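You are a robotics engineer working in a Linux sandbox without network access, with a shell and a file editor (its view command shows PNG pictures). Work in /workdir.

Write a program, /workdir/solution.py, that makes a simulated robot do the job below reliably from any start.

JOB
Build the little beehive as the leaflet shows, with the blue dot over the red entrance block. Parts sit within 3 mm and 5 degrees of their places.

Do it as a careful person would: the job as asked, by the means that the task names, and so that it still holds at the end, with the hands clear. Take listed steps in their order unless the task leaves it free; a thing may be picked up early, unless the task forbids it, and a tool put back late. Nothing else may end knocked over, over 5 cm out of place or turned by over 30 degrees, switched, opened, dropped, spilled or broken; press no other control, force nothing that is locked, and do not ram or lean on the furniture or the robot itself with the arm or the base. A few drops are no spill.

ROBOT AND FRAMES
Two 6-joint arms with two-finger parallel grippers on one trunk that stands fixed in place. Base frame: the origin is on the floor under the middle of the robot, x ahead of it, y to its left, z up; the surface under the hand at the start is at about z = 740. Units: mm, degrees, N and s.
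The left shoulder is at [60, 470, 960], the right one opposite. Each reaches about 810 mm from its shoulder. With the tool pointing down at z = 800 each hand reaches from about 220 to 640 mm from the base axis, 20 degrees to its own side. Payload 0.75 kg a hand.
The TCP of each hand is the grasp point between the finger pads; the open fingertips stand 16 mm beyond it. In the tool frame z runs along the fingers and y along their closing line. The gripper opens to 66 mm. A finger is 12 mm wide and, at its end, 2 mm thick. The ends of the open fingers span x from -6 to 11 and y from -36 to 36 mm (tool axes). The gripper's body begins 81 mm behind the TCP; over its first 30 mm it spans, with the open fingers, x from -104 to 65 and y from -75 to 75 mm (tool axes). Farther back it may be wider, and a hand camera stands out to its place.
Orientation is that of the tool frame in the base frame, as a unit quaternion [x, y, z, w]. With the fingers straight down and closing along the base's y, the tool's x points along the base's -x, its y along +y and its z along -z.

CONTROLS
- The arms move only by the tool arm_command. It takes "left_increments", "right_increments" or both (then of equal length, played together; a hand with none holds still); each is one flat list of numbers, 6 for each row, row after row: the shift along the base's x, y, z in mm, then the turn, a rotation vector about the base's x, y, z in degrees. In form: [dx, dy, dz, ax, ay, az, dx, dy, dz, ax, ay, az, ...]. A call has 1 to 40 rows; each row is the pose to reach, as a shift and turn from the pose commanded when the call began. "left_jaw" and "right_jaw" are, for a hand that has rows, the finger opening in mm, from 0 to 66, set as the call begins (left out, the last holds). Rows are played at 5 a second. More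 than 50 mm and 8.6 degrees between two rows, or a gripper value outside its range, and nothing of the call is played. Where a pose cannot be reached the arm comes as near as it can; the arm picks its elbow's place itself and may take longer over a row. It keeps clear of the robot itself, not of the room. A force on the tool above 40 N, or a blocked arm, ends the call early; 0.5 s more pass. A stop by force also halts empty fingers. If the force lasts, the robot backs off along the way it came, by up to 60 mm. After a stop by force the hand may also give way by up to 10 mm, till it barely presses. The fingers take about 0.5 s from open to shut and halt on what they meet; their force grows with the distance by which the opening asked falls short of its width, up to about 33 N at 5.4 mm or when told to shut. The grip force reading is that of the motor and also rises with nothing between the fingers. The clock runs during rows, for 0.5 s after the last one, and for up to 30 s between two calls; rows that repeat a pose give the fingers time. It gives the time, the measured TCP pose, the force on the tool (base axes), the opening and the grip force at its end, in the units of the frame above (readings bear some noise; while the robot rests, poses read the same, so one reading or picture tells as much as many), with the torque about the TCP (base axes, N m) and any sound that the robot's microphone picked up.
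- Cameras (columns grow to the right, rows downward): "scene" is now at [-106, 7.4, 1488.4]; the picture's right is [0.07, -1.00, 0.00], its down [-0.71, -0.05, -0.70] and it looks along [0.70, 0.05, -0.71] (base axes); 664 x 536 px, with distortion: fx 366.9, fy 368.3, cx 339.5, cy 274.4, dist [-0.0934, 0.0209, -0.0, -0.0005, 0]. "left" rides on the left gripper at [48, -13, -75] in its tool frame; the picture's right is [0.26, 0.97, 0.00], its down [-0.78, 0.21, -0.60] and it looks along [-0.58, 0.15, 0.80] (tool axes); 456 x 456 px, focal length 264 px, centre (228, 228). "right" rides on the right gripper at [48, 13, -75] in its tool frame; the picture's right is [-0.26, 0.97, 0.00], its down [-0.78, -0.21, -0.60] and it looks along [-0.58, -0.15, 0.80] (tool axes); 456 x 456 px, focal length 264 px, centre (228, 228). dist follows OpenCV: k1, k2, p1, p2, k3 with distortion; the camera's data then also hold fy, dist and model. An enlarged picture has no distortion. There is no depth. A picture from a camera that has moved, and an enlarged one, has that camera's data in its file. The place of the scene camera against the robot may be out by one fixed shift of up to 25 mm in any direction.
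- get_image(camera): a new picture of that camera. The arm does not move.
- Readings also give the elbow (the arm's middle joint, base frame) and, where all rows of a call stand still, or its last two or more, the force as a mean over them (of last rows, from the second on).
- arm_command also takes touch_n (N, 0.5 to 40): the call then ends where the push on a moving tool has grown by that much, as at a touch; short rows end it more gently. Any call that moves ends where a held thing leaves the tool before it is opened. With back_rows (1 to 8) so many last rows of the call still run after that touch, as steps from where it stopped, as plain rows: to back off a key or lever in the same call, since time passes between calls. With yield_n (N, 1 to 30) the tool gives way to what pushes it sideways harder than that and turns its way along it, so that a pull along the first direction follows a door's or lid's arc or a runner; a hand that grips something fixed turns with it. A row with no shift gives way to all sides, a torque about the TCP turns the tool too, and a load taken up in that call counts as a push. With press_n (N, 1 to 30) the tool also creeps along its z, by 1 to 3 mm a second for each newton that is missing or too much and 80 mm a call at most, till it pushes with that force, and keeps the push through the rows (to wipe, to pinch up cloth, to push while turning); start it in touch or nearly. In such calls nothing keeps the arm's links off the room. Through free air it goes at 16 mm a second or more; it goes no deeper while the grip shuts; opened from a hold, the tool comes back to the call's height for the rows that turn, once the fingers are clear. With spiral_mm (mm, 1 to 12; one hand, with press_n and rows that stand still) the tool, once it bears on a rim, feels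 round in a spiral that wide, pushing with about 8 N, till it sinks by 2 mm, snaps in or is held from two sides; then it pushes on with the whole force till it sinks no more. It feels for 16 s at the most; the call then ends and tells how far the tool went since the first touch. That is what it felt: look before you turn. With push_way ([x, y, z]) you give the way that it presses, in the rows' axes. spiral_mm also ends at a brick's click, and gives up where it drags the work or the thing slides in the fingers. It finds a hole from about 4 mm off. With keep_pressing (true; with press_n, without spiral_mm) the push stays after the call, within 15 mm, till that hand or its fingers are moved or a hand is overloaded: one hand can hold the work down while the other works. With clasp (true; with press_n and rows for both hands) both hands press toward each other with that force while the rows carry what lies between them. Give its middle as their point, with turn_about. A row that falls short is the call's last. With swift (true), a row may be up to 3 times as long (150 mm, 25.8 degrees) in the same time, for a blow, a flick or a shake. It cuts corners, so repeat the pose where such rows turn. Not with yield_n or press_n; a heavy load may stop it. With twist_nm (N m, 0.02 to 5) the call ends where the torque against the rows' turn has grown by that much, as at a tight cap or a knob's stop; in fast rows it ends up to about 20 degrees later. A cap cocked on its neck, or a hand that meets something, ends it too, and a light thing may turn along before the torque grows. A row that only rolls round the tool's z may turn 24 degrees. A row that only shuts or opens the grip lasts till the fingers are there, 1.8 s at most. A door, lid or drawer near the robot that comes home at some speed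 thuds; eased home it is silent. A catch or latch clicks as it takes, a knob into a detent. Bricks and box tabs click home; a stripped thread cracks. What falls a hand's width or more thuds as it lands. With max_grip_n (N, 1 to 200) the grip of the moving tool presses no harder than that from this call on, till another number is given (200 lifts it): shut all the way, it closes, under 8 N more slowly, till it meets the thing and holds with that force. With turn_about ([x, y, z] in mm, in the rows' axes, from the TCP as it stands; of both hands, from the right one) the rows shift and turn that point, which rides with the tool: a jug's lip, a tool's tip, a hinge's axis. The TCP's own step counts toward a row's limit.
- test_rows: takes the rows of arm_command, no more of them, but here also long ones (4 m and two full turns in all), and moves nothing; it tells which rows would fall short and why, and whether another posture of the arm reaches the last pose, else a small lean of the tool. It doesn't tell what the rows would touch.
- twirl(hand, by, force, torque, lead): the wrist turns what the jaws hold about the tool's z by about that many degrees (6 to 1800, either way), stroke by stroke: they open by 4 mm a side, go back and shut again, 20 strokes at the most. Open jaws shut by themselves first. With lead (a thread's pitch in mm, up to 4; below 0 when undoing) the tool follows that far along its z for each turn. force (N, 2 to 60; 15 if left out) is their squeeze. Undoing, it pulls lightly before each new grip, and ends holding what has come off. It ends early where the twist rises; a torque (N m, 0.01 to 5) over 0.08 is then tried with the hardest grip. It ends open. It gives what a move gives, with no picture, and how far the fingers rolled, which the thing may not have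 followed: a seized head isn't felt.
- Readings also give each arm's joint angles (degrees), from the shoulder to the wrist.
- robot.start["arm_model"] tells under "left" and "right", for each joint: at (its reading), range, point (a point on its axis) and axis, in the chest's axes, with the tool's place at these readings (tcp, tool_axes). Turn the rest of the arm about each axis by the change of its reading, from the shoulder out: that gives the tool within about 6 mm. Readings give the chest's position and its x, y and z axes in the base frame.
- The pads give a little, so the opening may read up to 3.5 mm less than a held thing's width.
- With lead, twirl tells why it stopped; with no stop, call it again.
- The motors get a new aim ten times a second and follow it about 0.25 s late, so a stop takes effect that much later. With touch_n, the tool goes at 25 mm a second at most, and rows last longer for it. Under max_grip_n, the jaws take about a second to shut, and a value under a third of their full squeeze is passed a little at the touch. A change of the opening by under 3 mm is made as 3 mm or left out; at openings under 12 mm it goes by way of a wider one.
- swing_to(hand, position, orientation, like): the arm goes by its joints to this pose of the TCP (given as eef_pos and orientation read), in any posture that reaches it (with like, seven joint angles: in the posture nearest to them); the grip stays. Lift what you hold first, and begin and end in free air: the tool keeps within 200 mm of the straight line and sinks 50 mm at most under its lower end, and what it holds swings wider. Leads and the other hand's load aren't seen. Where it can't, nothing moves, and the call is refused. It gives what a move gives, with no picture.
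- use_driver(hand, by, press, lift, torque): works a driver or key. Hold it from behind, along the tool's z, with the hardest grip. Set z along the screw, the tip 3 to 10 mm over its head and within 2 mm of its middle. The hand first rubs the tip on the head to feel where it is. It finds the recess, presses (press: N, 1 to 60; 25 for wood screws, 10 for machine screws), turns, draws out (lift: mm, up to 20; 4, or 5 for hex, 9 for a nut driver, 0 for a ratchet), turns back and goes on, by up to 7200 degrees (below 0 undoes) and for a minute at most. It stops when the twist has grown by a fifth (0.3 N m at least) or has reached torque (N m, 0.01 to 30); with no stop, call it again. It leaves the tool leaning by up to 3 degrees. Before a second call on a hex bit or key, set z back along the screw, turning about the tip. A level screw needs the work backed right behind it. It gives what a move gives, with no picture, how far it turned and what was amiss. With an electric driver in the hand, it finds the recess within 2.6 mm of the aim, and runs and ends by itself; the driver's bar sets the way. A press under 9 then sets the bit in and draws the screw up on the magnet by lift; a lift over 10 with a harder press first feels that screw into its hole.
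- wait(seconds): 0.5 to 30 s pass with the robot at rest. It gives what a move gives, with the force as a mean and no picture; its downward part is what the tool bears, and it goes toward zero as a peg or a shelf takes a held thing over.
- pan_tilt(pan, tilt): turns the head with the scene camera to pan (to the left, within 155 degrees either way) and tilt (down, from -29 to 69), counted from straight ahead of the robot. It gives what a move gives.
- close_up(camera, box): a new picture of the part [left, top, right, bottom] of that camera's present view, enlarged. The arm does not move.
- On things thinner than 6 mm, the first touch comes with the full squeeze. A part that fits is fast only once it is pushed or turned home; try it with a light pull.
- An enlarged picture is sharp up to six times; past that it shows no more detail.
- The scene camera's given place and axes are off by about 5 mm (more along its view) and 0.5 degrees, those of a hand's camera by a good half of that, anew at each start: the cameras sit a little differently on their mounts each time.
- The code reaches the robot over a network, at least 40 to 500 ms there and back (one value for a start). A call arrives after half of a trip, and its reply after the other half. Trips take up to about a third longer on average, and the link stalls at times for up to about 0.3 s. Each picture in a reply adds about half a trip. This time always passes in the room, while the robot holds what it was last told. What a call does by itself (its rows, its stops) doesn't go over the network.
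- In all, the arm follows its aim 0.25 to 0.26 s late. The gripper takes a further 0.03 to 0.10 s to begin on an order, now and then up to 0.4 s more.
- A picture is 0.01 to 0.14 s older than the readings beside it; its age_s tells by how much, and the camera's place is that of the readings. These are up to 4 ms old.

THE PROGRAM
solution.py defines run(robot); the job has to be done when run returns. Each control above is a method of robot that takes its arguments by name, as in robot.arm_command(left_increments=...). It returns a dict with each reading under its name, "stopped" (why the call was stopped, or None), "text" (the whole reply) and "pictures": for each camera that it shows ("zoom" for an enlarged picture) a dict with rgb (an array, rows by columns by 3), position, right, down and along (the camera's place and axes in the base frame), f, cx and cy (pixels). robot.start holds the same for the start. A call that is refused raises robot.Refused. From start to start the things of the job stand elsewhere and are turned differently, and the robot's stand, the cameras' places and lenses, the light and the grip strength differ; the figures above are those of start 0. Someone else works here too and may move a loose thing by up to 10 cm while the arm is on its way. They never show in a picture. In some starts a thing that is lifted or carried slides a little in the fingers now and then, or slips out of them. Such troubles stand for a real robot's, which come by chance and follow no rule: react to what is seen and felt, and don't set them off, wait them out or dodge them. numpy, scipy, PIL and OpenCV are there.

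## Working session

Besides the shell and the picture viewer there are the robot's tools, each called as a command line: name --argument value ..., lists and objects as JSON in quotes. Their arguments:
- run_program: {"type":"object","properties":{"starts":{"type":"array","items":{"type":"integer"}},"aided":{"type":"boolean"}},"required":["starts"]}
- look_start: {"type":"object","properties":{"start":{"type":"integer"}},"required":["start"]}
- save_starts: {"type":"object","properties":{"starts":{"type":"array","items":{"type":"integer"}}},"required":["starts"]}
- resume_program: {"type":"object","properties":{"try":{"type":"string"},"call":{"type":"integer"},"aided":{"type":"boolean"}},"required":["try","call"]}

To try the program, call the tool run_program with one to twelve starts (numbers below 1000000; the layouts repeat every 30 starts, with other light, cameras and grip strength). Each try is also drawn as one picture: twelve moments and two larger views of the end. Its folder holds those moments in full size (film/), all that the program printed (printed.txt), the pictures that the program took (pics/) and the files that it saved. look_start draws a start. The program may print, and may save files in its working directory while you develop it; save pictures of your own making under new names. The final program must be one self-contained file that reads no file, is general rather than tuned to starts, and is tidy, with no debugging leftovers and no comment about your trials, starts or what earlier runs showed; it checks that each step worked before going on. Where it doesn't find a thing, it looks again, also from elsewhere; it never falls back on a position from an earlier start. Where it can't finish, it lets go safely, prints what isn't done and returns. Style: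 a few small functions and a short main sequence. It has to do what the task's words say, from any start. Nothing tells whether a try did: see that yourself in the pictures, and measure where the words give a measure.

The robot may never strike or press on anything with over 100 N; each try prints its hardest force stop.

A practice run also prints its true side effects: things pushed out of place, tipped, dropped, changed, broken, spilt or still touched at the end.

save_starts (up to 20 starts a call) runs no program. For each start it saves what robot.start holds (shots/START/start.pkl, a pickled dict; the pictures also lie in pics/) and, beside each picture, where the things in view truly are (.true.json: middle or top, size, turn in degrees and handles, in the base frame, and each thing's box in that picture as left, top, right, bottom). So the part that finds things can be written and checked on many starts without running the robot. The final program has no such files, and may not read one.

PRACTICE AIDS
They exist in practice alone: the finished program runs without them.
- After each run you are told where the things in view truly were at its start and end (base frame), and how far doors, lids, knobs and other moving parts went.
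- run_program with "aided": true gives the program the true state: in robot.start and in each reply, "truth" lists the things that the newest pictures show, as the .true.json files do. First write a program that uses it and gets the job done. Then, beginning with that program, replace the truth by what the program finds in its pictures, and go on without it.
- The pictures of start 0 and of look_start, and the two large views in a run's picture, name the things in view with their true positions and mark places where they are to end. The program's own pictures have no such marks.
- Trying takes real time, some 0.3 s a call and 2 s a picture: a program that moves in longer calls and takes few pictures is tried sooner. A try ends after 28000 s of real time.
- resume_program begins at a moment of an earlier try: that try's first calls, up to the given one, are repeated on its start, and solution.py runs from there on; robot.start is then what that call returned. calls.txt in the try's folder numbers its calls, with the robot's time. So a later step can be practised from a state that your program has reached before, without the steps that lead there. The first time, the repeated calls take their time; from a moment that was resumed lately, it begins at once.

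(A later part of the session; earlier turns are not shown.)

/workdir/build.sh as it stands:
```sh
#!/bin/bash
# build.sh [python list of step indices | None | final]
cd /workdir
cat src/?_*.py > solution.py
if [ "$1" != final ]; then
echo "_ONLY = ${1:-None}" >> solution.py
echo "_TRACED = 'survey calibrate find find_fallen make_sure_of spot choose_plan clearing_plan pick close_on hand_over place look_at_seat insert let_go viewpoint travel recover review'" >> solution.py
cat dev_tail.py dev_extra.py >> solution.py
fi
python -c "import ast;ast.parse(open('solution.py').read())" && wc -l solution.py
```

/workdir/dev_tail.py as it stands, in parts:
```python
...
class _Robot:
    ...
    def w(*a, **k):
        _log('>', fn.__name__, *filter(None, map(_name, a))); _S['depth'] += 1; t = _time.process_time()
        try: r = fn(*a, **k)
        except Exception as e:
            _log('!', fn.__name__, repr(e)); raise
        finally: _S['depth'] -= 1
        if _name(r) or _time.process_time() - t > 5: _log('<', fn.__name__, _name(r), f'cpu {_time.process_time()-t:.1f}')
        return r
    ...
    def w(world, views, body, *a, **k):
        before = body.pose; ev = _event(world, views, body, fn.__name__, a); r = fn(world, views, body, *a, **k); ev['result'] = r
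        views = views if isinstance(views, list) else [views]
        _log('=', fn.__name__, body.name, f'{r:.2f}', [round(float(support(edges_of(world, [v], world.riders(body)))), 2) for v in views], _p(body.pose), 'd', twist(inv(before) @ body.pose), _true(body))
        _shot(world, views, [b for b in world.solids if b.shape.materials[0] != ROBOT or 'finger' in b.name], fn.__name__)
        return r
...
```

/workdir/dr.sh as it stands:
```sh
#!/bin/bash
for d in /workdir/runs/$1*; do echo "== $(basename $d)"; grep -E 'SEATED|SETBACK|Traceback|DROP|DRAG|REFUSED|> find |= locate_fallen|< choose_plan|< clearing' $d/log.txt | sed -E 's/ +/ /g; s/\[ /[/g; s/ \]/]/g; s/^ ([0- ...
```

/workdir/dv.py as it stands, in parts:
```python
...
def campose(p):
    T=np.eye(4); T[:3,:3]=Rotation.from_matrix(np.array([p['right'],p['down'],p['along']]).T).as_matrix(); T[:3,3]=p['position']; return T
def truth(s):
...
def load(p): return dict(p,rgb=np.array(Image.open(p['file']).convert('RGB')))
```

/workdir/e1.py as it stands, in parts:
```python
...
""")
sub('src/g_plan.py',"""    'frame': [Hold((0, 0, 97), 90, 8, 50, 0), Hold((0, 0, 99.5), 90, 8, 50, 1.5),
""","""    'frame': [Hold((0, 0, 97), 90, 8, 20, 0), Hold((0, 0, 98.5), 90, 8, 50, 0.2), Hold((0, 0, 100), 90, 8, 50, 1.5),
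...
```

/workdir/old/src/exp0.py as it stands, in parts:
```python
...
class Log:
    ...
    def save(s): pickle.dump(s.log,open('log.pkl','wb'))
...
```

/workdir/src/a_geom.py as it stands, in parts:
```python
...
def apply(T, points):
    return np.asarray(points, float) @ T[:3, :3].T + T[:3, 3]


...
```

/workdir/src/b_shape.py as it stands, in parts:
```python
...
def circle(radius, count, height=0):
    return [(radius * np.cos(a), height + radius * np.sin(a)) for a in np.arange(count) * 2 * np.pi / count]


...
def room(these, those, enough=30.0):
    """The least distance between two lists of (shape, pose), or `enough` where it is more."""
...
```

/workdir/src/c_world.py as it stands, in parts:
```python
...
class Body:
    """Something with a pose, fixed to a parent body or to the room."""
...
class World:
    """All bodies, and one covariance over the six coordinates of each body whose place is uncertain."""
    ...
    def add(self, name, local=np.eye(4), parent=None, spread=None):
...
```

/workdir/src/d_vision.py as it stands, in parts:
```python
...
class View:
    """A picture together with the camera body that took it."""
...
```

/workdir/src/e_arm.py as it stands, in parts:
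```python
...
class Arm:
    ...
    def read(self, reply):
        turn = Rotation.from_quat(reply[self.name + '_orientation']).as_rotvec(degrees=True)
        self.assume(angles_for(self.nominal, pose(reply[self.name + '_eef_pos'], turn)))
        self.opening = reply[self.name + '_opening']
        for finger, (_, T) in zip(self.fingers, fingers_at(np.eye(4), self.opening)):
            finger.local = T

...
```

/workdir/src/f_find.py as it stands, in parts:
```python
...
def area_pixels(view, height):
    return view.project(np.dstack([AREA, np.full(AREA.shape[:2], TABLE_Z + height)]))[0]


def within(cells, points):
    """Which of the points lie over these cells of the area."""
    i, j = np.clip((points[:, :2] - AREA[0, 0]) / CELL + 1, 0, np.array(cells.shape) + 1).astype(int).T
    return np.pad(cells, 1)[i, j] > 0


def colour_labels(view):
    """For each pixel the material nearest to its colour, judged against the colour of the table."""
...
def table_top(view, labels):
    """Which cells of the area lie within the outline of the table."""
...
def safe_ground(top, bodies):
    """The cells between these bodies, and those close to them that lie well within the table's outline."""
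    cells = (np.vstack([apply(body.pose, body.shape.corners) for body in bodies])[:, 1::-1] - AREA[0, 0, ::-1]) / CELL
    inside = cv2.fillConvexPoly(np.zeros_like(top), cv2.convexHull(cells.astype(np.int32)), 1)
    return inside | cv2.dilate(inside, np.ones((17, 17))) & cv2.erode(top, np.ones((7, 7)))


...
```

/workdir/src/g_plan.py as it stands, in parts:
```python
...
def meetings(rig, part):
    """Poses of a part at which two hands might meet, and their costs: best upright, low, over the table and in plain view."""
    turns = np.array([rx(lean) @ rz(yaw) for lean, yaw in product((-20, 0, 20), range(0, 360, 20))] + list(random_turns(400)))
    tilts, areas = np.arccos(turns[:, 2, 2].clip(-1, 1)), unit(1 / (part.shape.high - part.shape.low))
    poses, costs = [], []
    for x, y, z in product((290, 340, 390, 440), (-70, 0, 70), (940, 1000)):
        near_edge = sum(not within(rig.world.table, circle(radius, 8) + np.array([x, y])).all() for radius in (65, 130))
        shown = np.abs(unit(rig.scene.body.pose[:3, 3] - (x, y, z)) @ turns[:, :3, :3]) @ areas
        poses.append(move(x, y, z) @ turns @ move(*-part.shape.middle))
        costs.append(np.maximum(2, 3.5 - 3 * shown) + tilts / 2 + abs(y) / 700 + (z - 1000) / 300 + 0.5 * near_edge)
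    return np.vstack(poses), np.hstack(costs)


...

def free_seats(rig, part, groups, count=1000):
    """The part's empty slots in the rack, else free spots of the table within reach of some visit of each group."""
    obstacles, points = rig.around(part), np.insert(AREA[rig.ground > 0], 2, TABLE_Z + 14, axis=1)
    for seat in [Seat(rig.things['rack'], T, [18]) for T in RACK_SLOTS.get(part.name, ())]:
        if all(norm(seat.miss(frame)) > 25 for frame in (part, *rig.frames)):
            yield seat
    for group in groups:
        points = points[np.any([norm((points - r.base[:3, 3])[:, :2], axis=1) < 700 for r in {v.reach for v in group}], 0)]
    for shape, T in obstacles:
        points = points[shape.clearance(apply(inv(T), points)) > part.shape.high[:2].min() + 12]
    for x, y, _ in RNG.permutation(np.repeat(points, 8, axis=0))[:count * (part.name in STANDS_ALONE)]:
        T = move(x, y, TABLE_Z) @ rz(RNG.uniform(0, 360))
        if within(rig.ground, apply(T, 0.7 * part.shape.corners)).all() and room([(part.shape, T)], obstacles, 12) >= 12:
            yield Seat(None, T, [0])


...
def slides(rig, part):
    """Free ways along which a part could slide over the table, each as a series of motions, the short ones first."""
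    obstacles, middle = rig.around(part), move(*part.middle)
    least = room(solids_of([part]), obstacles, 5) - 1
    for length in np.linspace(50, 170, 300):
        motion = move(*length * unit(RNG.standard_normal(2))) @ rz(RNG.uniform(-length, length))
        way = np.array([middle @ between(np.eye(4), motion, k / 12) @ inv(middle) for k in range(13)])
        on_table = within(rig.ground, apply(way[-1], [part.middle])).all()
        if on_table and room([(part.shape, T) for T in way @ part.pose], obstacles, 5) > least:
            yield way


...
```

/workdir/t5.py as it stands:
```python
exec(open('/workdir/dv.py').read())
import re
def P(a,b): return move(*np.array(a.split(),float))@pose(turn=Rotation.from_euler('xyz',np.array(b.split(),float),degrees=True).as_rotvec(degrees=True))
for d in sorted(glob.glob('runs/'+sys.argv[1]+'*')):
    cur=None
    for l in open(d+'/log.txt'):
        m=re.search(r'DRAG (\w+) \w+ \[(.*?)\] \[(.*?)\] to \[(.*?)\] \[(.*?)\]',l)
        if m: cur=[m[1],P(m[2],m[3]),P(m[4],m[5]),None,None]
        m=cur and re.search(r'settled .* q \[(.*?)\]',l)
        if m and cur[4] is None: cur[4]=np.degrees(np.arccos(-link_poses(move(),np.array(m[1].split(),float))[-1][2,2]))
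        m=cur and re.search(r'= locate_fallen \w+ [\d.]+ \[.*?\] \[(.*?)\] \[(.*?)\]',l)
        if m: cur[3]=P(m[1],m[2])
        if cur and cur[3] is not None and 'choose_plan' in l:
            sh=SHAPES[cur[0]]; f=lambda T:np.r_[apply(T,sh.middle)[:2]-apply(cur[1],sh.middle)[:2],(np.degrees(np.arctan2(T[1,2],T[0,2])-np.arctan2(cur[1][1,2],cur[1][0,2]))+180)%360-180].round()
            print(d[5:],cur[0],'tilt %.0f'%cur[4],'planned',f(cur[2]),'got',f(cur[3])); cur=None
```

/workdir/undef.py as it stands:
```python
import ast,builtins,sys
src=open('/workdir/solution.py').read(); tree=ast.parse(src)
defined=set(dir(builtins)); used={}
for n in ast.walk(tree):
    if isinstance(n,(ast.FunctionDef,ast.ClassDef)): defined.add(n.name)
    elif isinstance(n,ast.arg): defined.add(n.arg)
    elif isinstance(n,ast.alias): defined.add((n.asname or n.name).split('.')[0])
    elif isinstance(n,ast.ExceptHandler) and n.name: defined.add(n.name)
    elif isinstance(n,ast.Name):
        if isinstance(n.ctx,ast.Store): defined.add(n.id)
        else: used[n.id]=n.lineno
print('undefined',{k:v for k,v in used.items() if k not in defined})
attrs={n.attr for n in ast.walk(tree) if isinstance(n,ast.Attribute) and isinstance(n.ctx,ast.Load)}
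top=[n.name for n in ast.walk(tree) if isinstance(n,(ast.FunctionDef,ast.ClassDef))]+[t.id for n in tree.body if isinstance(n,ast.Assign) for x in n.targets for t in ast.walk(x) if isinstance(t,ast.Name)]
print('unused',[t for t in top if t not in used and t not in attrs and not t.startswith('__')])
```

```bash
cd /workdir; sed -n 1,34p src/f_find.py; cat rp.py; cat ttab.py
```

```text
# ---------------------------------------------------------------- finding things anywhere on the table

CELL = 6
AREA = np.stack(np.meshgrid(np.arange(140, 900, CELL), np.arange(-680, 740, CELL), indexing='ij'), -1)
NOWHERE = move(z=-5000)
LOOKS_LIKE = np.eye(len(COLOURS), dtype=np.float32)
LOOKS_LIKE[[WOOD, WHITE, GREY, GREY, COMB, COMB, COMB], [WHITE, GREY, ROBOT, WHITE, ROBOT, TABLE, WOOD]] = 0.8, *[0.5] * 6
IN_ODD_LIGHT = LOOKS_LIKE.copy()
IN_ODD_LIGHT[[TABLE, WOOD, WHITE, WHITE, WHITE], [WOOD, TABLE, WOOD, RED, COMB]] = 0.6


def area_pixels(view, height):
    return view.project(np.dstack([AREA, np.full(AREA.shape[:2], TABLE_Z + height)]))[0]


def within(cells, points):
    """Which of the points lie over these cells of the area."""
    i, j = np.clip((points[:, :2] - AREA[0, 0]) / CELL + 1, 0, np.array(cells.shape) + 1).astype(int).T
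    return np.pad(cells, 1)[i, j] > 0


def colour_labels(view):
    """For each pixel the material nearest to its colour, judged against the colour of the table."""
    def nearest(colours, table):
        costs = [(colours - c).var(-1) + 0.03 * (colours - c).mean(-1) ** 2 for c in COLOURS - COLOURS[TABLE] + table]
        return np.argmin(costs, axis=0).astype(np.uint8)

    colours, pixels = np.log(view.smooth), area_pixels(view, 0)[15:-30, 30:-20]
    samples, table = lookup(colours, pixels)[view.shows(pixels)], COLOURS[TABLE]
    for _ in range(4):
        table = np.median(np.vstack([samples[nearest(samples, table) == TABLE], table]), axis=0)
    return nearest(colours, table)


exec(open('/workdir/dv.py').read())
import zlib
class FakeRobot:
    def __init__(s, rec): s.rec=rec; s.start=rec[0][2]; s.k=0; s.Refused=KeyError
    def __getattr__(s,name):
        def call(**kw):
            s.k+=1; r=s.rec[s.k][2]
            if r.get('pictures'): r=dict(r,pictures={k:dict(p,rgb=np.zeros((536,664,3),np.uint8)) for k,p in r['pictures'].items()})
            return r
        return call
def rig_at(run, n=10**9, which=-1):
    d=glob.glob('/workdir/runs/*'+run)[0]; rec=pickle.load(open(d+'/rec.pkl','rb')); evs=pickle.load(open(d+'/events.pkl','rb'))
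    rec=[r for r in rec if isinstance(r[2],dict)]
    ev=[e for e in evs if e['n']<=n]; ev=[e for e in ev if e['n']==ev[-1]['n']][which]
    rig=Rig(FakeRobot(rec)); w=rig.world
    last=[r for _,_,r in rec[:ev['n']+1] if 'left_eef_pos' in r][-1]
    for a in rig.arms: a.read(last)
    B=list({id(x):x for x in w.unsure+w.solids}.values())
    for b,(name,local,parent,slot) in zip(B,ev['bodies']):
        assert b.name==name; b.local=local; b.parent=None if parent is None else B[parent]
    C=np.frombuffer(zlib.decompress(ev['cov'])).reshape(len(w.covariance),-1); w.covariance=C+np.triu(C,1).T
    for a in rig.arms:
        a.load=next((b for b in (*rig.things.values(),*rig.frames) if b.parent is a.hand),None); a.held_width=a.opening
    s=int(run.split('start')[1])%30
    w.table=pickle.load(open('/workdir/tables.pkl','rb'))[s]; rig.ground=safe_ground(w.table,[Body(n,T,None) for n,T in truth(s)])
    rig.ev,rig.B,rig.rec=ev,B,rec
    return rig
NAME={id(v):k for k,v in SHAPES.items()}
def worst(solids,obs):
    r=[(room([a],[b]),NAME[id(a[0])],NAME[id(b[0])]) for a in solids for b in obs]+[(headroom([a]),NAME[id(a[0])],'table') for a in solids]
    m=min(r); return f'{m[0]:.1f} {m[1]}/{m[2]}'
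def gd(v):
    G=v.grasp.local; return f"{v.reach.arm.name[0]} {apply(G@PAD,(0,0,0)).round()} z{G[:3,2].round(1)} t{np.degrees(np.arcsin(G[2,0])):.0f} w{v.grasp.width:.0f} c{v.cost:.1f}"
exec(open('dv.py').read())
out={}
for s in range(30):
    st=pickle.load(open(f'shots/{s}/start.pkl','rb')); w=World(); p=undist(st['pictures']['scene']); v=View(p,w.add('eye',campose(p)))
    m=table_top(v,colour_labels(v)); out[s]=m; T=dict(truth(s)); P=AREA[m>0]; y=T['floor'][1,3]; Q=P[abs(P[:,1]-y)<4]; R=P[abs(P[:,0]-450)<4]
    print(s,'x',Q[:,0].min(),Q[:,0].max(),'y',R[:,1].min(),R[:,1].max(),'floor',T['floor'][:2,3].round(),'board',T['board'][:2,3].round())
pickle.dump(out,open('tables.pkl','wb'))
```

```bash
cd /workdir; cat > t8.py <<'E'
exec(open('dv.py').read())
import json
from PIL import Image
tiles=[]
for d in sys.argv[1:]:
    d='runs/'+d
    fs=sorted(glob.glob(d+'/pics/*.png'))
    # first full-size zoom of the scene camera
    f=[x for x in fs if 'zoom' in x][0]
    j=json.load(open(f[:-4]+'.json')); rgb=np.array(Image.open(f).convert('RGB'))
    p=dict(j,rgb=rgb); w=World(); v=View(p,w.add('eye',campose(p)))
    top=table_top(v,colour_labels(v)); s=int(d.split('start')[1])%30
    g=safe_ground(top,[Body(n,T,None) for n,T in truth(s)])
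    img=rgb.copy(); px=area_pixels(v,0)
    for m,c in ((top,(255,255,0)),(g,(0,255,0))):
        e=(m>0)&(cv2.erode(m,np.ones((3,3)))==0)
        for u in px[e]: cv2.circle(img,tuple(int(a) for a in u),0,c,1)
    tiles.append(img[150:420])
Image.fromarray(np.vstack([np.hstack(tiles[i:i+2]) for i in range(0,len(tiles),2)])).save('pics/a.png')
E
ls runs/027_start172/pics | head -12; ls runs | grep 024 | head -3; python t8.py 027_start172 027_start162 027_start166 027_start168
```

```text
000_left.json
000_left.png
000_right.json
000_right.png
000_scene.json
000_scene.png
005_scene.json
005_scene.png
006_zoom.json
006_zoom.png
007_zoom.json
007_zoom.png
024_start162
024_start163
024_start164
```

View /workdir/pics/a.png

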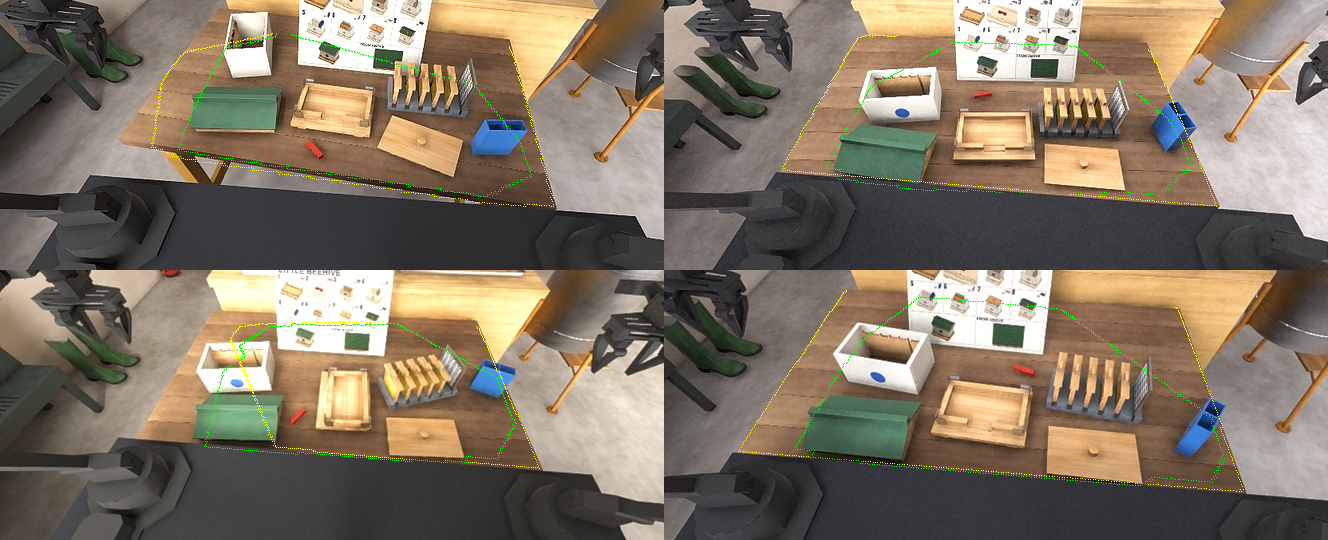

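```bash
cd /workdir; for r in 025 026; do ./dr.sh $r 200 | grep -E "==|DRAG|SEATED (feeder|frame)|DROP|no hand" | cut -c1-120; done; python t5.py 025; python t5.py 026
```

```text
== 025_start162
82 DROP feeder [504 -359 767] [0.3 -29 52]
100 DRAG feeder right [495 -373 757] [-78 -89 131] to [550 -391 757] [-78 -89 88]
145 SEATED feeder aside
198 SEATED feeder True
216 DROP frame [447 -402 769] [-0.5 -30 65]
== 025_start163
81 DROP feeder [581 -281 770] [0.7 -30 -19]
101 DRAG feeder right [579 -272 757] [50 89 -144] to [596 -305 757] [50 89 -154]
155 SEATED feeder aside
200 SEATED feeder True
216 DROP frame [254 567 767] [0.1 28 -3.3]
299 SEATED frame True
== 025_start166
81 DROP feeder [531 -431 768] [-0.4 -29 77]
101 DRAG feeder right [531 -408 758] [-77 89 -173] to [585 -375 758] [-77 89 159]
152 SEATED feeder aside
199 SEATED feeder True
214 DROP frame [413 -430 768] [-0.8 29 25]
== 025_start168
77 DROP feeder [350 -470 768] [-0.2 -30 -72]
95 DRAG feeder right [341 -456 758] [-126 -89 55] to [313 -478 758] [-126 -89 -19]
114 DRAG feeder right [347 -479 757] [-19 89 77] to [340 -523 757] [-19 89 80]
162 SEATED feeder aside
204 SEATED feeder True
219 DROP frame [267 -440 768] [-0.1 29 29]
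236 DRAG frame right [276 -426 745] [0.8 -87 -164] to [244 -442 745] [0.8 -87 177]
308 SEATED frame True
== 025_start170
81 DROP feeder [344 -240 768] [-0.3 29 104]
99 DRAG feeder right [333 -233 759] [31 -85 -96] to [355 -234 759] [31 -85 -87]
149 SEATED feeder aside
213 SEATED feeder True
232 DROP frame [532 455 769] [-0.1 -29 -159]
248 DRAG frame left [540 487 746] [0.5 -87 -166] to [514 545 746] [0.5 -87 119]
348 SEATED frame True
== 025_start173
92 DROP feeder [318 -311 768] [0.1 29 95]
111 DRAG feeder right [305 -316 757] [4.3 -82 -90] to [384 -344 757] [4.3 -82 -48]
170 SEATED feeder aside
215 SEATED feeder True
238 DROP frame [282 -337 769] [-0.4 29 29]
253 DRAG frame right [321 -348 745] [-1.3 -87 -135] to [327 -277 745] [-1.3 -87 138]
339 SEATED frame True
== 026_start166
025_start162 feeder tilt 2 planned [ 34.  18. -43.] got [ 27.  19. -14.]
025_start163 feeder tilt 4 planned [ 21. -25. -10.] got [ 19. -12.  -5.]
025_start166 feeder tilt 1 planned [ 29.  41. -26.] got [ 33.  36. -21.]
025_start168 feeder tilt 25 planned [ 38. -44. -75.] got [ 18. -20. -12.]
025_start168 feeder tilt 25 planned [-10. -44.   3.] got [ -3. -33.   3.]
025_start168 frame tilt 26 planned [-30. -31. -18.] got [-2. -5. -1.]
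025_start170 feeder tilt 1 planned [15. -6.  9.] got [9. 1. 2.]
025_start170 frame tilt 3 planned [-50.   1. -74.] got [-26.  -8.  -8.]
025_start173 feeder tilt 3 planned [ 42. -45.  42.] got [ 45. -45.  30.]
025_start173 frame tilt 3 planned [  7.   1. -86.] got [ 3.  5. -0.]grep: /workdir/runs/026_start166/log.txt: No such file or directory
Traceback (most recent call last):
  File "/workdir/t5.py", line 6, in <module>
    for l in open(d+'/log.txt'):
             ~~~~^^^^^^^^^^^^^^
FileNotFoundError: [Errno 2] No such file or directory: 'runs/026_start166/log.txt'
```

```bash
cd /workdir; grep -n "def circle" -A4 src/*.py; cat ed.py; python - <<'E'
p='src/g_plan.py'; s=open(p).read()
s=s.replace('''def free_seats(rig, part, groups, count=1000):''','''def far_from_edge(cells, point, radius=40):
    return within(cells, np.add(circle(radius, 8), point[:2])).all()


def free_seats(rig, part, groups, count=1000):''')
s=s.replace('''        if within(rig.ground, apply(T, 0.7 * part.shape.corners)).all() and room([(part.shape, T)], obstacles, 12) >= 12:
''','''        on_table = far_from_edge(rig.ground, (x, y)) and within(rig.ground, apply(T, 0.7 * part.shape.corners)).all()
        if on_table and room([(part.shape, T)], obstacles, 12) >= 12:
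''')
s=s.replace('''        on_table = within(rig.ground, apply(way[-1], [part.middle])).all()
''','''        on_table = far_from_edge(rig.ground, apply(way[-1], part.middle))
''')
s=s.replace('''sum(not within(rig.world.table, circle(radius, 8) + np.array([x, y])).all() for radius in (65, 130))''','''sum(not far_from_edge(rig.world.table, (x, y), radius) for radius in (65, 130))''')
# helper goes before its first use
h='''def far_from_edge(cells, point, radius=40):
    return within(cells, np.add(circle(radius, 8), point[:2])).all()


'''
s=s.replace(h,'')
open(p,'w').write(s)
p='src/f_find.py'; s=open(p).read()
s=s.replace('def colour_labels(view):',h+'def colour_labels(view):'); open(p,'w').write(s)
E
grep -n far_from_edge src/*; sed -n 1,200p ksim.py | cut -c1-200 | tail -25
```

```text
src/b_shape.py:90:def circle(radius, count, height=0):
src/b_shape.py-91-    return [(radius * np.cos(a), height + radius * np.sin(a)) for a in np.arange(count) * 2 * np.pi / count]
src/b_shape.py-92-
src/b_shape.py-93-
src/b_shape.py-94-def corner_guide(axis, at, span):
def sub(f,a,b):
    f='/workdir/'+f; s=open(f).read(); assert s.count(a)==1,(f,a,s.count(a)); open(f,'w').write(s.replace(a,b))
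def span(f,a,b,new):
    f='/workdir/'+f; s=open(f).read(); i=s.index(a); j=s.index(b,i) if b else len(s); open(f,'w').write(s[:i]+new+s[j:])
src/f_find.py:22:def far_from_edge(cells, point, radius=40):
src/g_plan.py:163:        near_edge = sum(not far_from_edge(rig.world.table, (x, y), radius) for radius in (65, 130))
src/g_plan.py:199:        on_table = far_from_edge(rig.ground, (x, y)) and within(rig.ground, apply(T, 0.7 * part.shape.corners)).all()
src/g_plan.py:260:        on_table = far_from_edge(rig.ground, apply(way[-1], part.middle))
Arm.play,Arm.grip=_play,_grip
_close=close_on
def close_on(rig,arm,part,grasp,jaw): arm.expect=grasp.width; _close(rig,arm,part,grasp,jaw)
watch_part=look_at_seat=review=lambda *a:None
def gdesc(v):
    G=v.grasp.local; return f"{v.reach.arm.name[0]}{v.grasp.width:.0f}"+'M'*int(v.grasp.cost>=6.9)+f'S{v.grasp.slant}'*bool(v.grasp.slant)
_carry=carry
def carry(rig,o,p):
    if isinstance(p,Drag):
        OUT.append(f'DRAG{p.arm.name[0]}{twist(inv(p.start)@p.goal).astype(int)}'); _carry(rig,o,p); o.lost=False; return
    OUT.append(f"{o.name[:2]}{p.cost:.0f}{gdesc(p.take)}"+''.join('>'+gdesc(v) for m,v in p.passes)+('' if p.leave.seat.on and p.leave.seat.on.name!='rack' else '_')); _carry(rig,o,p)
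_print=print
def print(*a,**k): OUT.append('**'+a[0])
def shove(rig,name):
    b=rig.things[name]
    for _ in range(50):
        d=RNG.uniform(30,100)*unit(RNG.normal(0,1,2)); T=move(*d)@b.pose
        if room([(b.shape,T)],rig.around(b),5)>=5 and within(rig.world.table,apply(T,.6*b.shape.corners)).all(): b.local=T; OUT.append(f'<{name}{d.astype(int)}>'); return
def sim(s,seed,n):
    global RNG; RNG=np.random.default_rng([s,seed]); OUT.clear(); STAT.update(z=0,rows=0); t=time.time(); rig=fake_rig(s); steps=leaflet_steps(rig)
    for name in RNG.permutation(['floor','box','block','feeder','board','roof'])[:n]: shove(rig,name)
    build(rig,steps)
    _print(s,'ok' if all(x.is_done() for x in steps) else 'FAIL',round(time.time()-t),'z',round(STAT['z']),STAT['rows'],' '.join(OUT)[:420],flush=True); return rig
if __name__=='__main__':
    for s in eval(sys.argv[1]): sim(s,int(sys.argv[2]),int(sys.argv[3]))
```

```bash
cd /workdir; : > dev_extra.py; ./build.sh final; python undef.py; awk 'length>130' solution.py | wc -l; (python ksim.py "range(0,30,2)" 5 0 > o1.txt 2>&1 &) ; timeout 560 python ksim.py "range(1,30,2)" 5 0 > o2.txt 2>&1; cut -c1-170 o1.txt o2.txt
```

```text
1905 solution.py
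undefined {}
unused ['run']
0
0 ok 78 z 1085 1472 bl6l15 bo0l7 sc5r5>l5 fe3r4 fr5r20>l8 fr5r20>l8 fr4r20>l8 fr4r20>l8 fr4r20>l8 bo3r24 ro1l18
2 ok 76 z 1076 1289 bl1l15 bo0l7 sc4r5>l5 fe6r36>l4 fr3l8 fr3l8 fr3r20>l8 fr3r20>l8 fr3r20>l8 bo1l24 ro0l18
4 ok 86 z 1051 1176 bl1l15 bo0l7 sc4r5>l5 fe5r4_ fe1l4 fr2l8 fr3l8 fr3r20>l8 fr3r20>l8 fr3r20>l8 bo0l24 ro1l18
6 ok 71 z 1046 1203 bl2l15 bo0l7 sc5r5>l5 fe2r4 fr5r20>l8 fr4r8 fr4r20>l8 fr4r20>l8 fr4r20>l8 bo2r24 ro0l18
8 ok 106 z 1097 1447 bl0l15 bo0l7 sc6r5>l5 fe5r4 fr6r20>l8 fr5r20>l8 fr4r20>l8 fr5r20>l8 fr7r8M>l8 bo3r24 ro1l18
10 ok 80 z 1070 973 bl1l15 bo0l7 sc5r5>l5 fe6r4 fr2r8 fr4r20>l8 fr1r8 fr4r8 fr2r8 bo1r24 ro0l18
1 ok 72 z 1092 946 bl1l15 bo1l7 sc1r5 fe1r4 fr5r8 fr1r8 fr2r8 fr1r8 fr1r8 bo1r24 ro1l18
3 ok 81 z 1068 1650 bl0l15 bo0l7 sc4r5>l5 fe6r4_ fe1l4 fr5r20>l8 fr4r20>l8 fr4r20>l8 fr4r20>l8 fr4r20>l8 bo1l24 ro1l18
5 ok 95 z 1071 1451 bl0l15 bo0l7 sc6r5>l5 fe4r36>l4 fr3r8 fr4r20>l8 fr3r20>l8 fr4r20>l8 fr4r20>l8 bo2r24 ro1l18
7 ok 83 z 1094 1214 bl0l15 bo0l7 sc3r5 fe2r4 fr5r20>l8 fr2r8 fr4r20>l8 fr2r8 fr4r20>l8 bo1r24 ro1l18
9 ok 95 z 1063 1301 bl0l15 bo0l7 sc5r5>l5 fe5r36>l4 fr3l8 fr4r8 fr3r20>l8 fr4r20>l8 fr4r20>l8 bo1l24 ro1l18
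11 ok 84 z 1068 1318 bl1l15 bo0l7 sc4r5>l5 fe5r36_ fe1l4 fr3l8 fr3l8 fr3r20>l8 fr3r20>l8 fr3r20>l8 bo1l24 ro1l18
```

```bash
cd /workdir; cat src/a_geom.py src/b_shape.py src/c_world.py
```

```text
"""Builds the little beehive.

Every part has a solid model whose edges are fitted to the pictures of the three cameras. One filter
keeps the places of the parts together with the errors of the arms and cameras. Grasps, hand-overs
and paths are planned in that model, and a part is steered home by its fitted place against the hive.
"""
from collections import namedtuple
from contextlib import suppress
from functools import cache
from itertools import combinations, islice, permutations, product
from operator import attrgetter

import cv2
import numpy as np
from scipy.linalg import block_diag
from scipy.spatial import ConvexHull
from scipy.spatial.transform import Rotation

inv, norm = np.linalg.inv, np.linalg.norm
RNG = np.random.default_rng(0)
TABLE_Z = 740.0


class Trouble(Exception):
    """A step did not work out."""


class Missing(Exception):
    """A thing is nowhere to be seen."""


# ---------------------------------------------------------------- poses (4 x 4, mm and degrees)

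def pose(shift=(0, 0, 0), turn=(0, 0, 0)):
    T = np.eye(4)
    T[:3, :3] = cv2.Rodrigues(np.radians(np.asarray(turn, float)))[0]
    T[:3, 3] = shift
    return T


def move(x=0, y=0, z=0):
    return pose((x, y, z))


def rx(angle):
    return pose(turn=(angle, 0, 0))


def ry(angle):
    return pose(turn=(0, angle, 0))


def rz(angle):
    return pose(turn=(0, 0, angle))


def apply(T, points):
    return np.asarray(points, float) @ T[:3, :3].T + T[:3, 3]


def twist(T):
    """Shift and rotation vector of a pose."""
    return np.r_[T[:3, 3], Rotation.from_matrix(T[:3, :3]).as_rotvec(degrees=True)]


def adjoint(T):
    """Turns a small motion in the frame T into the same motion in the outer frame."""
    A = np.zeros((6, 6))
    A[:3, :3] = A[3:, 3:] = T[:3, :3]
    A[:3, 3:] = np.radians(np.cross(T[:3, 3], T[:3, :3].T).T)
    return A


def apart(A, B, distance, angle):
    """How far two poses are apart, in units of this distance or this angle, whichever gives more."""
    t = twist(inv(A) @ B)
    return max(norm(t[:3]) / distance, norm(t[3:]) / angle)


def between(A, B, share):
    t = twist(inv(A) @ B) * share
    return A @ pose(t[:3], t[3:])


def eased(length):
    """Shares of a way of this many steps, with a gentle start and end."""
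    t = np.linspace(0, 1, int(1.4 * length) + 2)[1:]
    return t - 0.06 * np.sin(2 * np.pi * t)


def unit(v):
    return v / np.maximum(norm(v, axis=-1, keepdims=True), 1e-9)


def random_turns(count, spread=None):
    """Poses that only turn: any way, or by about this many degrees about each axis."""
    turns = np.tile(np.eye(4), (count, 1, 1))
    quaternions = RNG.standard_normal((count, 4)) + (0, 0, 0, 115 / spread if spread else 0)
    turns[:, :3, :3] = Rotation.from_quat(quaternions).as_matrix()
    return turns


def tool(point, heading, tilt):
    """A hand that points down, has its camera toward `heading` and leans its fingers that way by `tilt`."""
    return move(*point) @ rz(heading) @ ry(-tilt) @ rx(180)


# ---------------------------------------------------------------- solid models

TABLE, WOOD, WHITE, RED, BLUE, GREEN, GREY, COMB, ROBOT = range(9)
COLOURS = np.log([(136, 108, 86), (233, 185, 132), (228, 216, 204), (187, 76, 66), (75, 113, 165),
                  (105, 135, 110), (113, 108, 102), (205, 165, 60), (69, 68, 69)])


class Shape:
    """A union of convex solids, each given as (material, corner points)."""

    def __init__(self, solids):
        faces, ends, sides, count = [], [], [], 0
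        for _, points in solids:
            planes = ConvexHull(points).equations
            on = np.abs(points @ planes[:, :3].T + planes[:, 3]) < 1e-3
            first = np.unique(on, axis=1, return_index=True)[1]
            planes, on = planes[first], on[:, first]
            faces.append(planes)
            for i, j in combinations(range(len(points)), 2):
                if (on[i] & on[j]).sum() == 2:
                    ends.append((count + i, count + j))
                    sides.append(planes[on[i] & on[j], :3])
            count += len(points)
        most = max(map(len, faces))
        self.planes = np.array([np.resize(f, (most, 4)) for f in faces], np.float32)
        self.materials = np.array([m for m, _ in solids])
        self.centres = np.array([(p.min(0) + p.max(0)) / 2 for _, p in solids])
        self.radii = np.array([norm(p.max(0) - p.min(0)) / 2 for _, p in solids])
        self.corners, self.ends = np.vstack([p for _, p in solids]), np.array(ends)
        self.edges, self.sides = self.corners[self.ends], np.array(sides)
        self.low, self.high = self.corners.min(0), self.corners.max(0)
        self.middle, self.radius = (self.low + self.high) / 2, norm(self.high - self.low) / 2
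        self.points = np.vstack([self.corners, self.outline(np.clip(self.radius / 10, 4, 10))[0]])

    def cast(self, origin, rays):
        """Distance, surface normal and material where each ray first meets the shape."""
        distance, normal = np.full(len(rays), np.inf), np.zeros((len(rays), 3))
        material = np.zeros(len(rays), int)
        centres = self.centres - origin
        ray, solid = np.nonzero((rays @ centres.T) ** 2 > (centres ** 2).sum(1) - self.radii ** 2)
        planes = self.planes[solid]
        slope = np.einsum('nfk,nk->nf', planes[..., :3], rays[ray].astype(np.float32)) + 1e-9
        t = -(self.planes[..., :3] @ origin + self.planes[..., 3])[solid] / slope
        enter = np.where(slope < 0, t, -np.inf)
        near = enter.max(1)
        hit = np.flatnonzero((near < np.where(slope > 0, t, np.inf).min(1)) & (near > 0))
        hit = hit[np.argsort(-near[hit])]
        distance[ray[hit]] = near[hit]
        normal[ray[hit]] = planes[hit, enter[hit].argmax(1), :3]
        material[ray[hit]] = self.materials[solid[hit]]
        return distance, normal, material

    def clearance(self, points):
        """A lower bound for the distance of each point from the shape."""
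        flat = self.planes.reshape(-1, 4)
        heights = points.astype(np.float32) @ flat[:, :3].T + flat[:, 3]
        return heights.reshape(len(points), *self.planes.shape[:2]).max(2).min(1)

    def outline(self, step):
        """Points along all edges, and the edge that each lies on."""
        counts = np.ceil(norm(self.edges[:, 1] - self.edges[:, 0], axis=1) / step).astype(int)
        edge = np.repeat(np.arange(len(counts)), counts)
        share = (np.arange(len(edge)) - np.repeat(np.cumsum(counts) - counts, counts) + 0.5) / counts[edge]
        start, end = self.edges[edge, 0], self.edges[edge, 1]
        return start + share[:, None] * (end - start), edge


def cuboid(material, xs, ys, zs):
    """A single number stands for the span from minus to plus that number."""
    spans = [(-s, s) if np.isscalar(s) else s for s in (xs, ys, zs)]
    return material, np.array(list(product(*spans)), float)


def prism(material, axis, span, profile):
    """A profile in the other two axes, drawn out over a span along the given axis."""
    return material, np.array([np.insert(np.array(p, float), axis, s) for s in span for p in profile])


def tapered(material, x, y, zs, inset, rise):
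    """A cuboid that narrows by `inset` over the lowest `rise` of its height."""
    rings = [(x - inset, y - inset, zs[0]), (x, y, zs[0] + rise), (x, y, zs[1])]
    return material, np.array([(i * a, j * b, z) for a, b, z in rings for i in (-1, 1) for j in (-1, 1)], float)


def mirrored(axis, *solids):
    flip = np.where(np.arange(3) == axis, -1, 1)
    return list(solids) + [(material, points * flip) for material, points in solids]


def circle(radius, count, height=0):
    return [(radius * np.cos(a), height + radius * np.sin(a)) for a in np.arange(count) * 2 * np.pi / count]


def corner_guide(axis, at, span):
    return prism(GREY, 1 - axis, span, [(at, 23.6), (at + 3.9, 23.6), (at + 3.9, 51.7), (at, 45.8)])


def tooth(x):
    end = min(x + 2.8, 46.5)
    return prism(WOOD, 1, (50.1, 57.8), [(x - 2.8, 84.2), (end, 84.2), (x - 2.8, 87.5), (end, 87.5), (x, 92)])


FINGER = [(ROBOT, np.array([*product((-1.5, 8.4), (0, 1.65), [16]), (19.5, 6.05, -41.4), (20.7, 25.4, -42.4),
                            (-26.9, 6.76, -58.4), (-16.4, 27, -58.4)]))]
KNUCKLE = [cuboid(ROBOT, (-30, 28), (5, 27), (-62, -45)), cuboid(ROBOT, (-26, 23), (7, 32), (-81, -62))]

SHAPES = {name: Shape(solids) for name, solids in {
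    'floor': [cuboid(WOOD, 116, (-95, 74), (12, 23.6)), cuboid(WOOD, 107, (50.1, 65), (23.6, 39.3)),
              *[prism(WOOD, 0, (-30, 30), [(y - 2.3, 23.6), (y + 2.3, 23.6), (y, 26.5)]) for y in (-68, -47)],
              *mirrored(0, cuboid(WOOD, (31, 107), (-65, -50.1), (23.6, 39.3)),
                        cuboid(WOOD, (95.1, 107), 50.1, (23.6, 39.3)),
                        *mirrored(1, corner_guide(0, 107.6, (41, 65.3)), corner_guide(1, 65.6, (83, 107.3))))],
    'block': [cuboid(RED, 30, 7.5, (8, 15.5)), *mirrored(0, cuboid(RED, (10, 30), 7.5, (0, 8)))],
    'box': [*mirrored(0, cuboid(WHITE, (95, 107), 57.8, (0, 110))), prism(BLUE, 1, (-65.4, -65), circle(21.7, 12, 45.3)),
            *mirrored(1, cuboid(WHITE, 107, (57.8, 65), (0, 110)), cuboid(WOOD, (-95, 46.5), (50.1, 57.8), (0, 84.2)),
                      cuboid(WOOD, (53.5, 95), (50.1, 57.8), (0, 84.2)), *map(tooth, range(-94, 47, 28)))],
    'screen': [tapered(GREY, 2.5, 57, (19, 123), 2, 5), tapered(GREY, 2.5, 49.1, (0, 20), 2, 5),
               cuboid(WHITE, 2.6, 45.2, (28, 108))],
    'feeder': [*mirrored(0, cuboid(BLUE, (15, 18), 48, (3.5, 114))), *mirrored(1, cuboid(BLUE, 15, (45, 48), (3.5, 114))),
               cuboid(BLUE, 15, 2, (3.5, 114)), tapered(BLUE, 18, 48, (0, 4.5), 3, 3.5)],
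    'frame': [cuboid(WOOD, 10, 56.5, (79, 87.2)), cuboid(WOOD, 3.8, 12.8, (87.2, 102)), tapered(WOOD, 6, 46, (0, 7), 2, 4),
              *mirrored(1, cuboid(WOOD, 6, (40, 46), (7, 79))), cuboid(COMB, 1, 40, (7, 79))],
    'board': [cuboid(WOOD, 107, 65, (5, 9.6)), cuboid(WOOD, 80, 40, (0, 5)), prism(WOOD, 2, (9.6, 28), circle(12.1, 12))],
    'roof': [cuboid(GREEN, 122.5, 8.5, (56, 76)),
             prism(WOOD, 0, (-115.7, 115.7), [(-73.5, 0), (73.5, 0), (73.5, 28), (0, 56), (-73.5, 28)]),
             *mirrored(1, prism(GREEN, 0, (-122.5, 122.5), [(0, 61), (83, 28.8), (81.8, 25.6), (0, 57.3)]))],
    'rack': [cuboid(GREY, 120, 60, (0, 12)), *[cuboid(GREY, (x + 7, x + 33), 60, (12, 30)) for x in range(-100, 21, 40)],
             *[cuboid(GREY, span, 60, (12, 30)) for span in ((-120, -107), (67, 96.5), (103.5, 120))]],
    'leaflet': [prism(WHITE, 0, (-210, 210), [(-96, 0), (39, 265), (96, 0)])],
    'trunk': [cuboid(ROBOT, (-210, 120), (-1060, 120), (-167, -127))],
    'shoulder': [cuboid(ROBOT, 70, 70, (-127, -45)), cuboid(ROBOT, 25, 50, (-45, 20))],
    'upper arm': [cuboid(ROBOT, 22, 48, (-25, 70)), cuboid(ROBOT, 16, 24, (70, 270)), cuboid(ROBOT, (-20, 82), 46, (270, 322))],
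    'forearm': [cuboid(ROBOT, (-15, 75), 46, 20), cuboid(ROBOT, (75, 198), 22, 17)],
    'cuff': [cuboid(ROBOT, (-102, 13), 27, 21), cuboid(ROBOT, (-102, -42), 22, (21, 37))],
    'wrist': [cuboid(ROBOT, (-12, 72), 26, (-18, 38))],
    'palm': [cuboid(ROBOT, (-28, 26), 75, (-104, -81)), cuboid(ROBOT, (-70, 28), 32, (-130, -100)),
             cuboid(ROBOT, (-112, -62), 25, (-150, -88)), cuboid(ROBOT, (40, 65), 26, (-94, -70))],
    'finger+': FINGER, 'finger-': mirrored(1, *FINGER)[1:], 'knuckle+': KNUCKLE, 'knuckle-': mirrored(1, *KNUCKLE)[2:],
}.items()}


def bounds(solids):
    """Middle, axes and half size of the cuboid round each of a list of (shape, pose)."""
    poses = np.array([T for _, T in solids]).reshape(-1, 4, 4)[:, :3]
    middle, high = np.array([(shape.middle, shape.high) for shape, _ in solids]).reshape(-1, 2, 3).swapaxes(0, 1)
    return np.einsum('nij,nj->ni', poses[..., :3], middle) + poses[..., 3], poses[..., :3], high - middle


def room(these, those, enough=30.0):
    """The least distance between two lists of (shape, pose), or `enough` where it is more."""
    (p, P, g), (q, Q, h), least = bounds(these), bounds(those), enough
    overlap, offset = np.abs(P.swapaxes(1, 2)[:, None] @ Q), q - p[:, None]
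    gaps = np.maximum(np.abs(np.einsum('nmk,nki->nmi', offset, P)) - np.einsum('nmij,mj->nmi', overlap, h) - g[:, None],
                      np.abs(np.einsum('nmk,mkj->nmj', offset, Q)) - np.einsum('nmij,ni->nmj', overlap, g) - h).max(2)
    for i, j in np.argwhere(gaps < enough):
        for (first, A), (second, B) in permutations((these[i], those[j])) if gaps[i, j] < max(least, 0) else ():
            points = apply(inv(B) @ A, first.points)
            near = (np.abs(points - second.middle) < second.high - second.middle + max(least, 0)).all(1)
            least = min(least, second.clearance(points[near]).min()) if near.any() else least
    return least


def headroom(these):
    """The height of the lowest corner of a list of (shape, pose) over the table."""
    return min(apply(T, shape.corners)[:, 2].min() for shape, T in these) - TABLE_Z


def leeway(these, those, enough):
    """Like `room`, with the table among the others."""
    return min(headroom(these), room(these, those, enough))


@cache
def filling(shape):
    points = RNG.uniform(shape.low, shape.high, (1500, 3))
    return points[shape.clearance(points) < 0][:300]


def buried(shape, T, those):
    """The share of a shape at pose T that lies inside the table or a list of (shape, pose)."""
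    points = apply(T, filling(shape))
    inside = [other.clearance(apply(inv(U), points)) < -0.5 for other, U in those]
    return np.any([points[:, 2] < TABLE_Z - 3, *inside], axis=0).mean()


def cast(solids, origin, rays):
    """Distance, normal and material of what each ray meets first in a list of (shape, pose), else of the table."""
    distance = (TABLE_Z - 3 - origin[2]) / np.minimum(rays[:, 2], -1e-3)
    normal, material = np.tile([0., 0., 1.], (len(rays), 1)), np.full(len(rays), TABLE)
    for shape, T in solids:
        centre = apply(T, shape.middle) - origin
        if ((rays @ centre) ** 2 > centre @ centre - shape.radius ** 2).any():
            d, n, m = shape.cast(apply(inv(T), origin), rays @ T[:3, :3])
            nearer = d < distance
            distance[nearer], normal[nearer], material[nearer] = d[nearer], n[nearer] @ T[:3, :3].T, m[nearer]
    return distance, normal, material


# ---------------------------------------------------------------- what is believed about the room

class Body:
    """Something with a pose, fixed to a parent body or to the room."""

    def __init__(self, name, local, parent):
        self.name, self.shape, self.local, self.parent, self.slot = name, SHAPES.get(name), local, parent, None
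        self.lost = self.fell = False

    @property
    def pose(self):
        return self.local if self.parent is None else self.parent.pose @ self.local

    @property
    def middle(self):
        return apply(self.pose, self.shape.middle)

    def rides_on(self, other):
        return self is other or (self.parent is not None and self.parent.rides_on(other))


def solids_of(bodies):
    return [(body.shape, body.pose) for body in bodies]


class World:
    """All bodies, and one covariance over the six coordinates of each body whose place is uncertain."""

    def __init__(self):
        self.solids, self.unsure, self.covariance, self.table = [], [], np.zeros((0, 0)), None

    def add(self, name, local=np.eye(4), parent=None, spread=None):
        body = Body(name, local, parent)
        if body.shape:
            self.solids.append(body)
        if spread is not None:
            body.slot = slice(len(self.covariance), len(self.covariance) + 6)
            self.covariance = block_diag(self.covariance, np.diag(np.square(spread)))
            self.unsure.append(body)
        return body

    def riders(self, body):
        return [b for b in self.solids if b.rides_on(body)]

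    def others(self, *bodies):
        """Shape and pose of all that rides on none of these bodies."""
        return solids_of(b for b in self.solids if not any(map(b.rides_on, bodies)))

    def loosen(self, body, spread, frame=None):
        """Allow for a motion of the body; the spread is meant in `frame`, else upright about its middle."""
        A = adjoint(inv(body.pose) @ (move(*body.middle) if frame is None else frame))
        self.covariance[body.slot, body.slot] += A @ np.diag(np.square(spread)) @ A.T

    def put(self, body, T, parent=None):
        """Give the body a new place and forget what was known about the old one."""
        body.parent, body.local = parent, T if parent is None else inv(parent.pose) @ T
        self.covariance[body.slot] = self.covariance[:, body.slot] = 0

    def fade(self, body, kept, spread):
        """Keep only a share of a body's small error, and let a new one of this spread take its place."""
        body.local = between(np.eye(4), body.local, kept)
        self.covariance[body.slot] *= kept
        self.covariance[:, body.slot] *= kept
        self.loosen(body, np.sqrt(1 - kept ** 2) * np.array(spread), body.pose)

    def motion(self, body):
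        """How the body moves in the room with each uncertain coordinate."""
        M = np.zeros((6, len(self.covariance)))
        for link in self.unsure:
            if body.rides_on(link):
                M[:, link.slot] = adjoint(link.pose)
        return M

    def state(self):
        return [b.local for b in self.unsure], self.covariance.copy()

    def restore(self, state, shift=0):
        self.covariance = state[1].copy()
        for body, local, c in zip(self.unsure, state[0], (shift + np.zeros(len(state[1]))).reshape(-1, 6)):
            body.local = local @ pose(c[:3], c[3:])
```

```bash
cd /workdir; sleep 570; cat o1.txt o2.txt | wc -l
```

```text
19
```

```bash
cd /workdir; pgrep -af ksim; tail -n +7 o1.txt | cut -c1-170; (python ksim.py "range(13,22,2)" 5 0 > o2.txt 2>&1 &) ; sleep 200; pgrep -af ksim;  timeout 370 python ksim.py "range(23,30,2)" 5 0 > o3.txt 2>&1; cut -c1-170 o2.txt o3.txt; tail -2 o1.txt | cut -c1-170
```

```text
12 ok 97 z 1084 1154 bl2l15 bo0l7 sc4r5 fe1r4 fr5r20>l8 fr2r8 fr4r20>l8 fr3r8 fr4r20>l8 bo1r24 ro1l18
14 ok 104 z 1090 1619 bl8l60_ bl0l15 bo0l7 sc5r5>l5 fe2r4 fr5r20>l8 fr4r20>l8 fr4r20>l8 fr4r20>l8 fr4r20>l8 bo2r24 ro1l18
16 ok 66 z 1067 994 bl0l15 bo0l7 sc1r5 fe1r4 fr4r8 fr1r8 fr2r8 fr1r8 fr2r8 bo1r24 ro1l18
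18 ok 107 z 1094 1553 bl11l60_ bl1l15 bo0l7 sc5r5>l5 fe1r4 fr5r20>l8 fr3r8 fr4r20>l8 fr4r20>l8 fr4r20>l8 bo2r24 ro1l18
20 ok 93 z 1068 1070 bl1l15 bo0l7 sc3r5>l5 fe5r36_ fe1l4 fr3l8 fr2l8 fr2l8 fr3l8 fr3r20>l8 bo0l24 ro1l18
22 ok 77 z 1083 1543 bl0l15 bo6l7_ bo0l7 sc5r5>l5 fe2r4 fr5r20>l8 fr5r20>l8 fr4r20>l8 fr4r20>l8 fr4r20>l8 bo4r24 ro1l18
24 ok 95 z 1052 1248 bl0l15 bo0l7 sc5r5>l5 fe5r36>l4 fr6r20>l8 fr4r20>l8 fr4r20>l8 fr3r20>l8 fr4r20>l8 bo3r24 ro1l18
13 ok 93 z 1070 1017 bl0l15 bo0l7 sc4r5>l5 fe5r36_ fe0l4 fr2l8 fr1l8 fr2l8 fr2l8 fr4r20>l8 bo0l24 ro0l18
15 ok 103 z 1058 1325 bl8l60_ bl0l15 bo0l7 sc4r5>l5 fe5r36>l4 fr5r20>l8 fr3r8 fr3r20>l8 fr3r8 fr3r20>l8 bo1l24 ro1l18
17 ok 111 z 1071 1422 bl0l15 bo0l7 sc6r5>l5 fe2r4 fr6r20>l8 fr5r20>l8 fr5r20>l8 fr6r20>l8 fr7r8M>l8 bo1r24 ro1l18
19 ok 89 z 1096 1486 bl2l15 bo0l7 sc6r5>l5 fe2r4 fr5r20>l8 fr4r20>l8 fr4r20>l8 fr4r20>l8 fr4r20>l8 bo1l24 ro1l18
21 ok 90 z 1080 1356 bl5l15 bo0l7 sc4r5>l5 fe2r4 fr5l8 fr4r20>l8 fr4r20>l8 fr4r20>l8 fr4r20>l8 bo1l24 ro0l18
23 ok 85 z 1090 1240 bl0l15 bo0l7 sc5r5>l5 fe5r4_ fe1l4 fr3r8 fr4r20>l8 fr2r8 fr3r20>l8 fr2r8 bo2l24 ro1l18
25 ok 80 z 1073 1482 bl0l15 bo1l7 sc5r5>l5 fe3r4 fr5r20>l8 fr5r20>l8 fr4r20>l8 fr4r20>l8 fr4r20>l8 bo4r24 ro1l18
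27 ok 108 z 1073 1361 bl0l15 bo0l7 sc4r5>l5 fe5r4_ fe0l4 fr3l8 fr2l8 fr3l8 fr3r20>l8 fr3r20>l8 bo1l24 ro1l18
29 ok 89 z 1069 1515 bl1l15 bo0l7 sc4r5>l5 fe0l4 fr5r20>l8 fr4r20>l8 fr4r20>l8 fr4r20>l8 fr4r20>l8 bo2l24 ro1l18
26 ok 73 z 1090 981 bl0r15 bo0l7 sc1r5 fe1r4 fr5r20>l8 fr1r8 fr2r8 fr1r8 fr2r8 bo1r24 ro1l18
28 ok 93 z 1082 1551 bl0l15 bo0l7 sc5r5>l5 fe1r4 fr5r20>l8 fr5r20>l8 fr4r20>l8 fr4r20>l8 fr4r20>l8 bo2r24 ro1l18
```

```bash
cd /workdir; pgrep -af ksim; : > dev_extra.py; ./build.sh final; python undef.py; grep -nE "truth|_log|pickle|open\(|import time|import os" solution.py; cp solution.py old/final_c.py; rm -rf old/src28; cp -r src old/src28; df -h /workdir | tail -1
```

```text
1905 solution.py
undefined {}
unused ['run']
/dev/vda        252G   12G   70G  15% /
```

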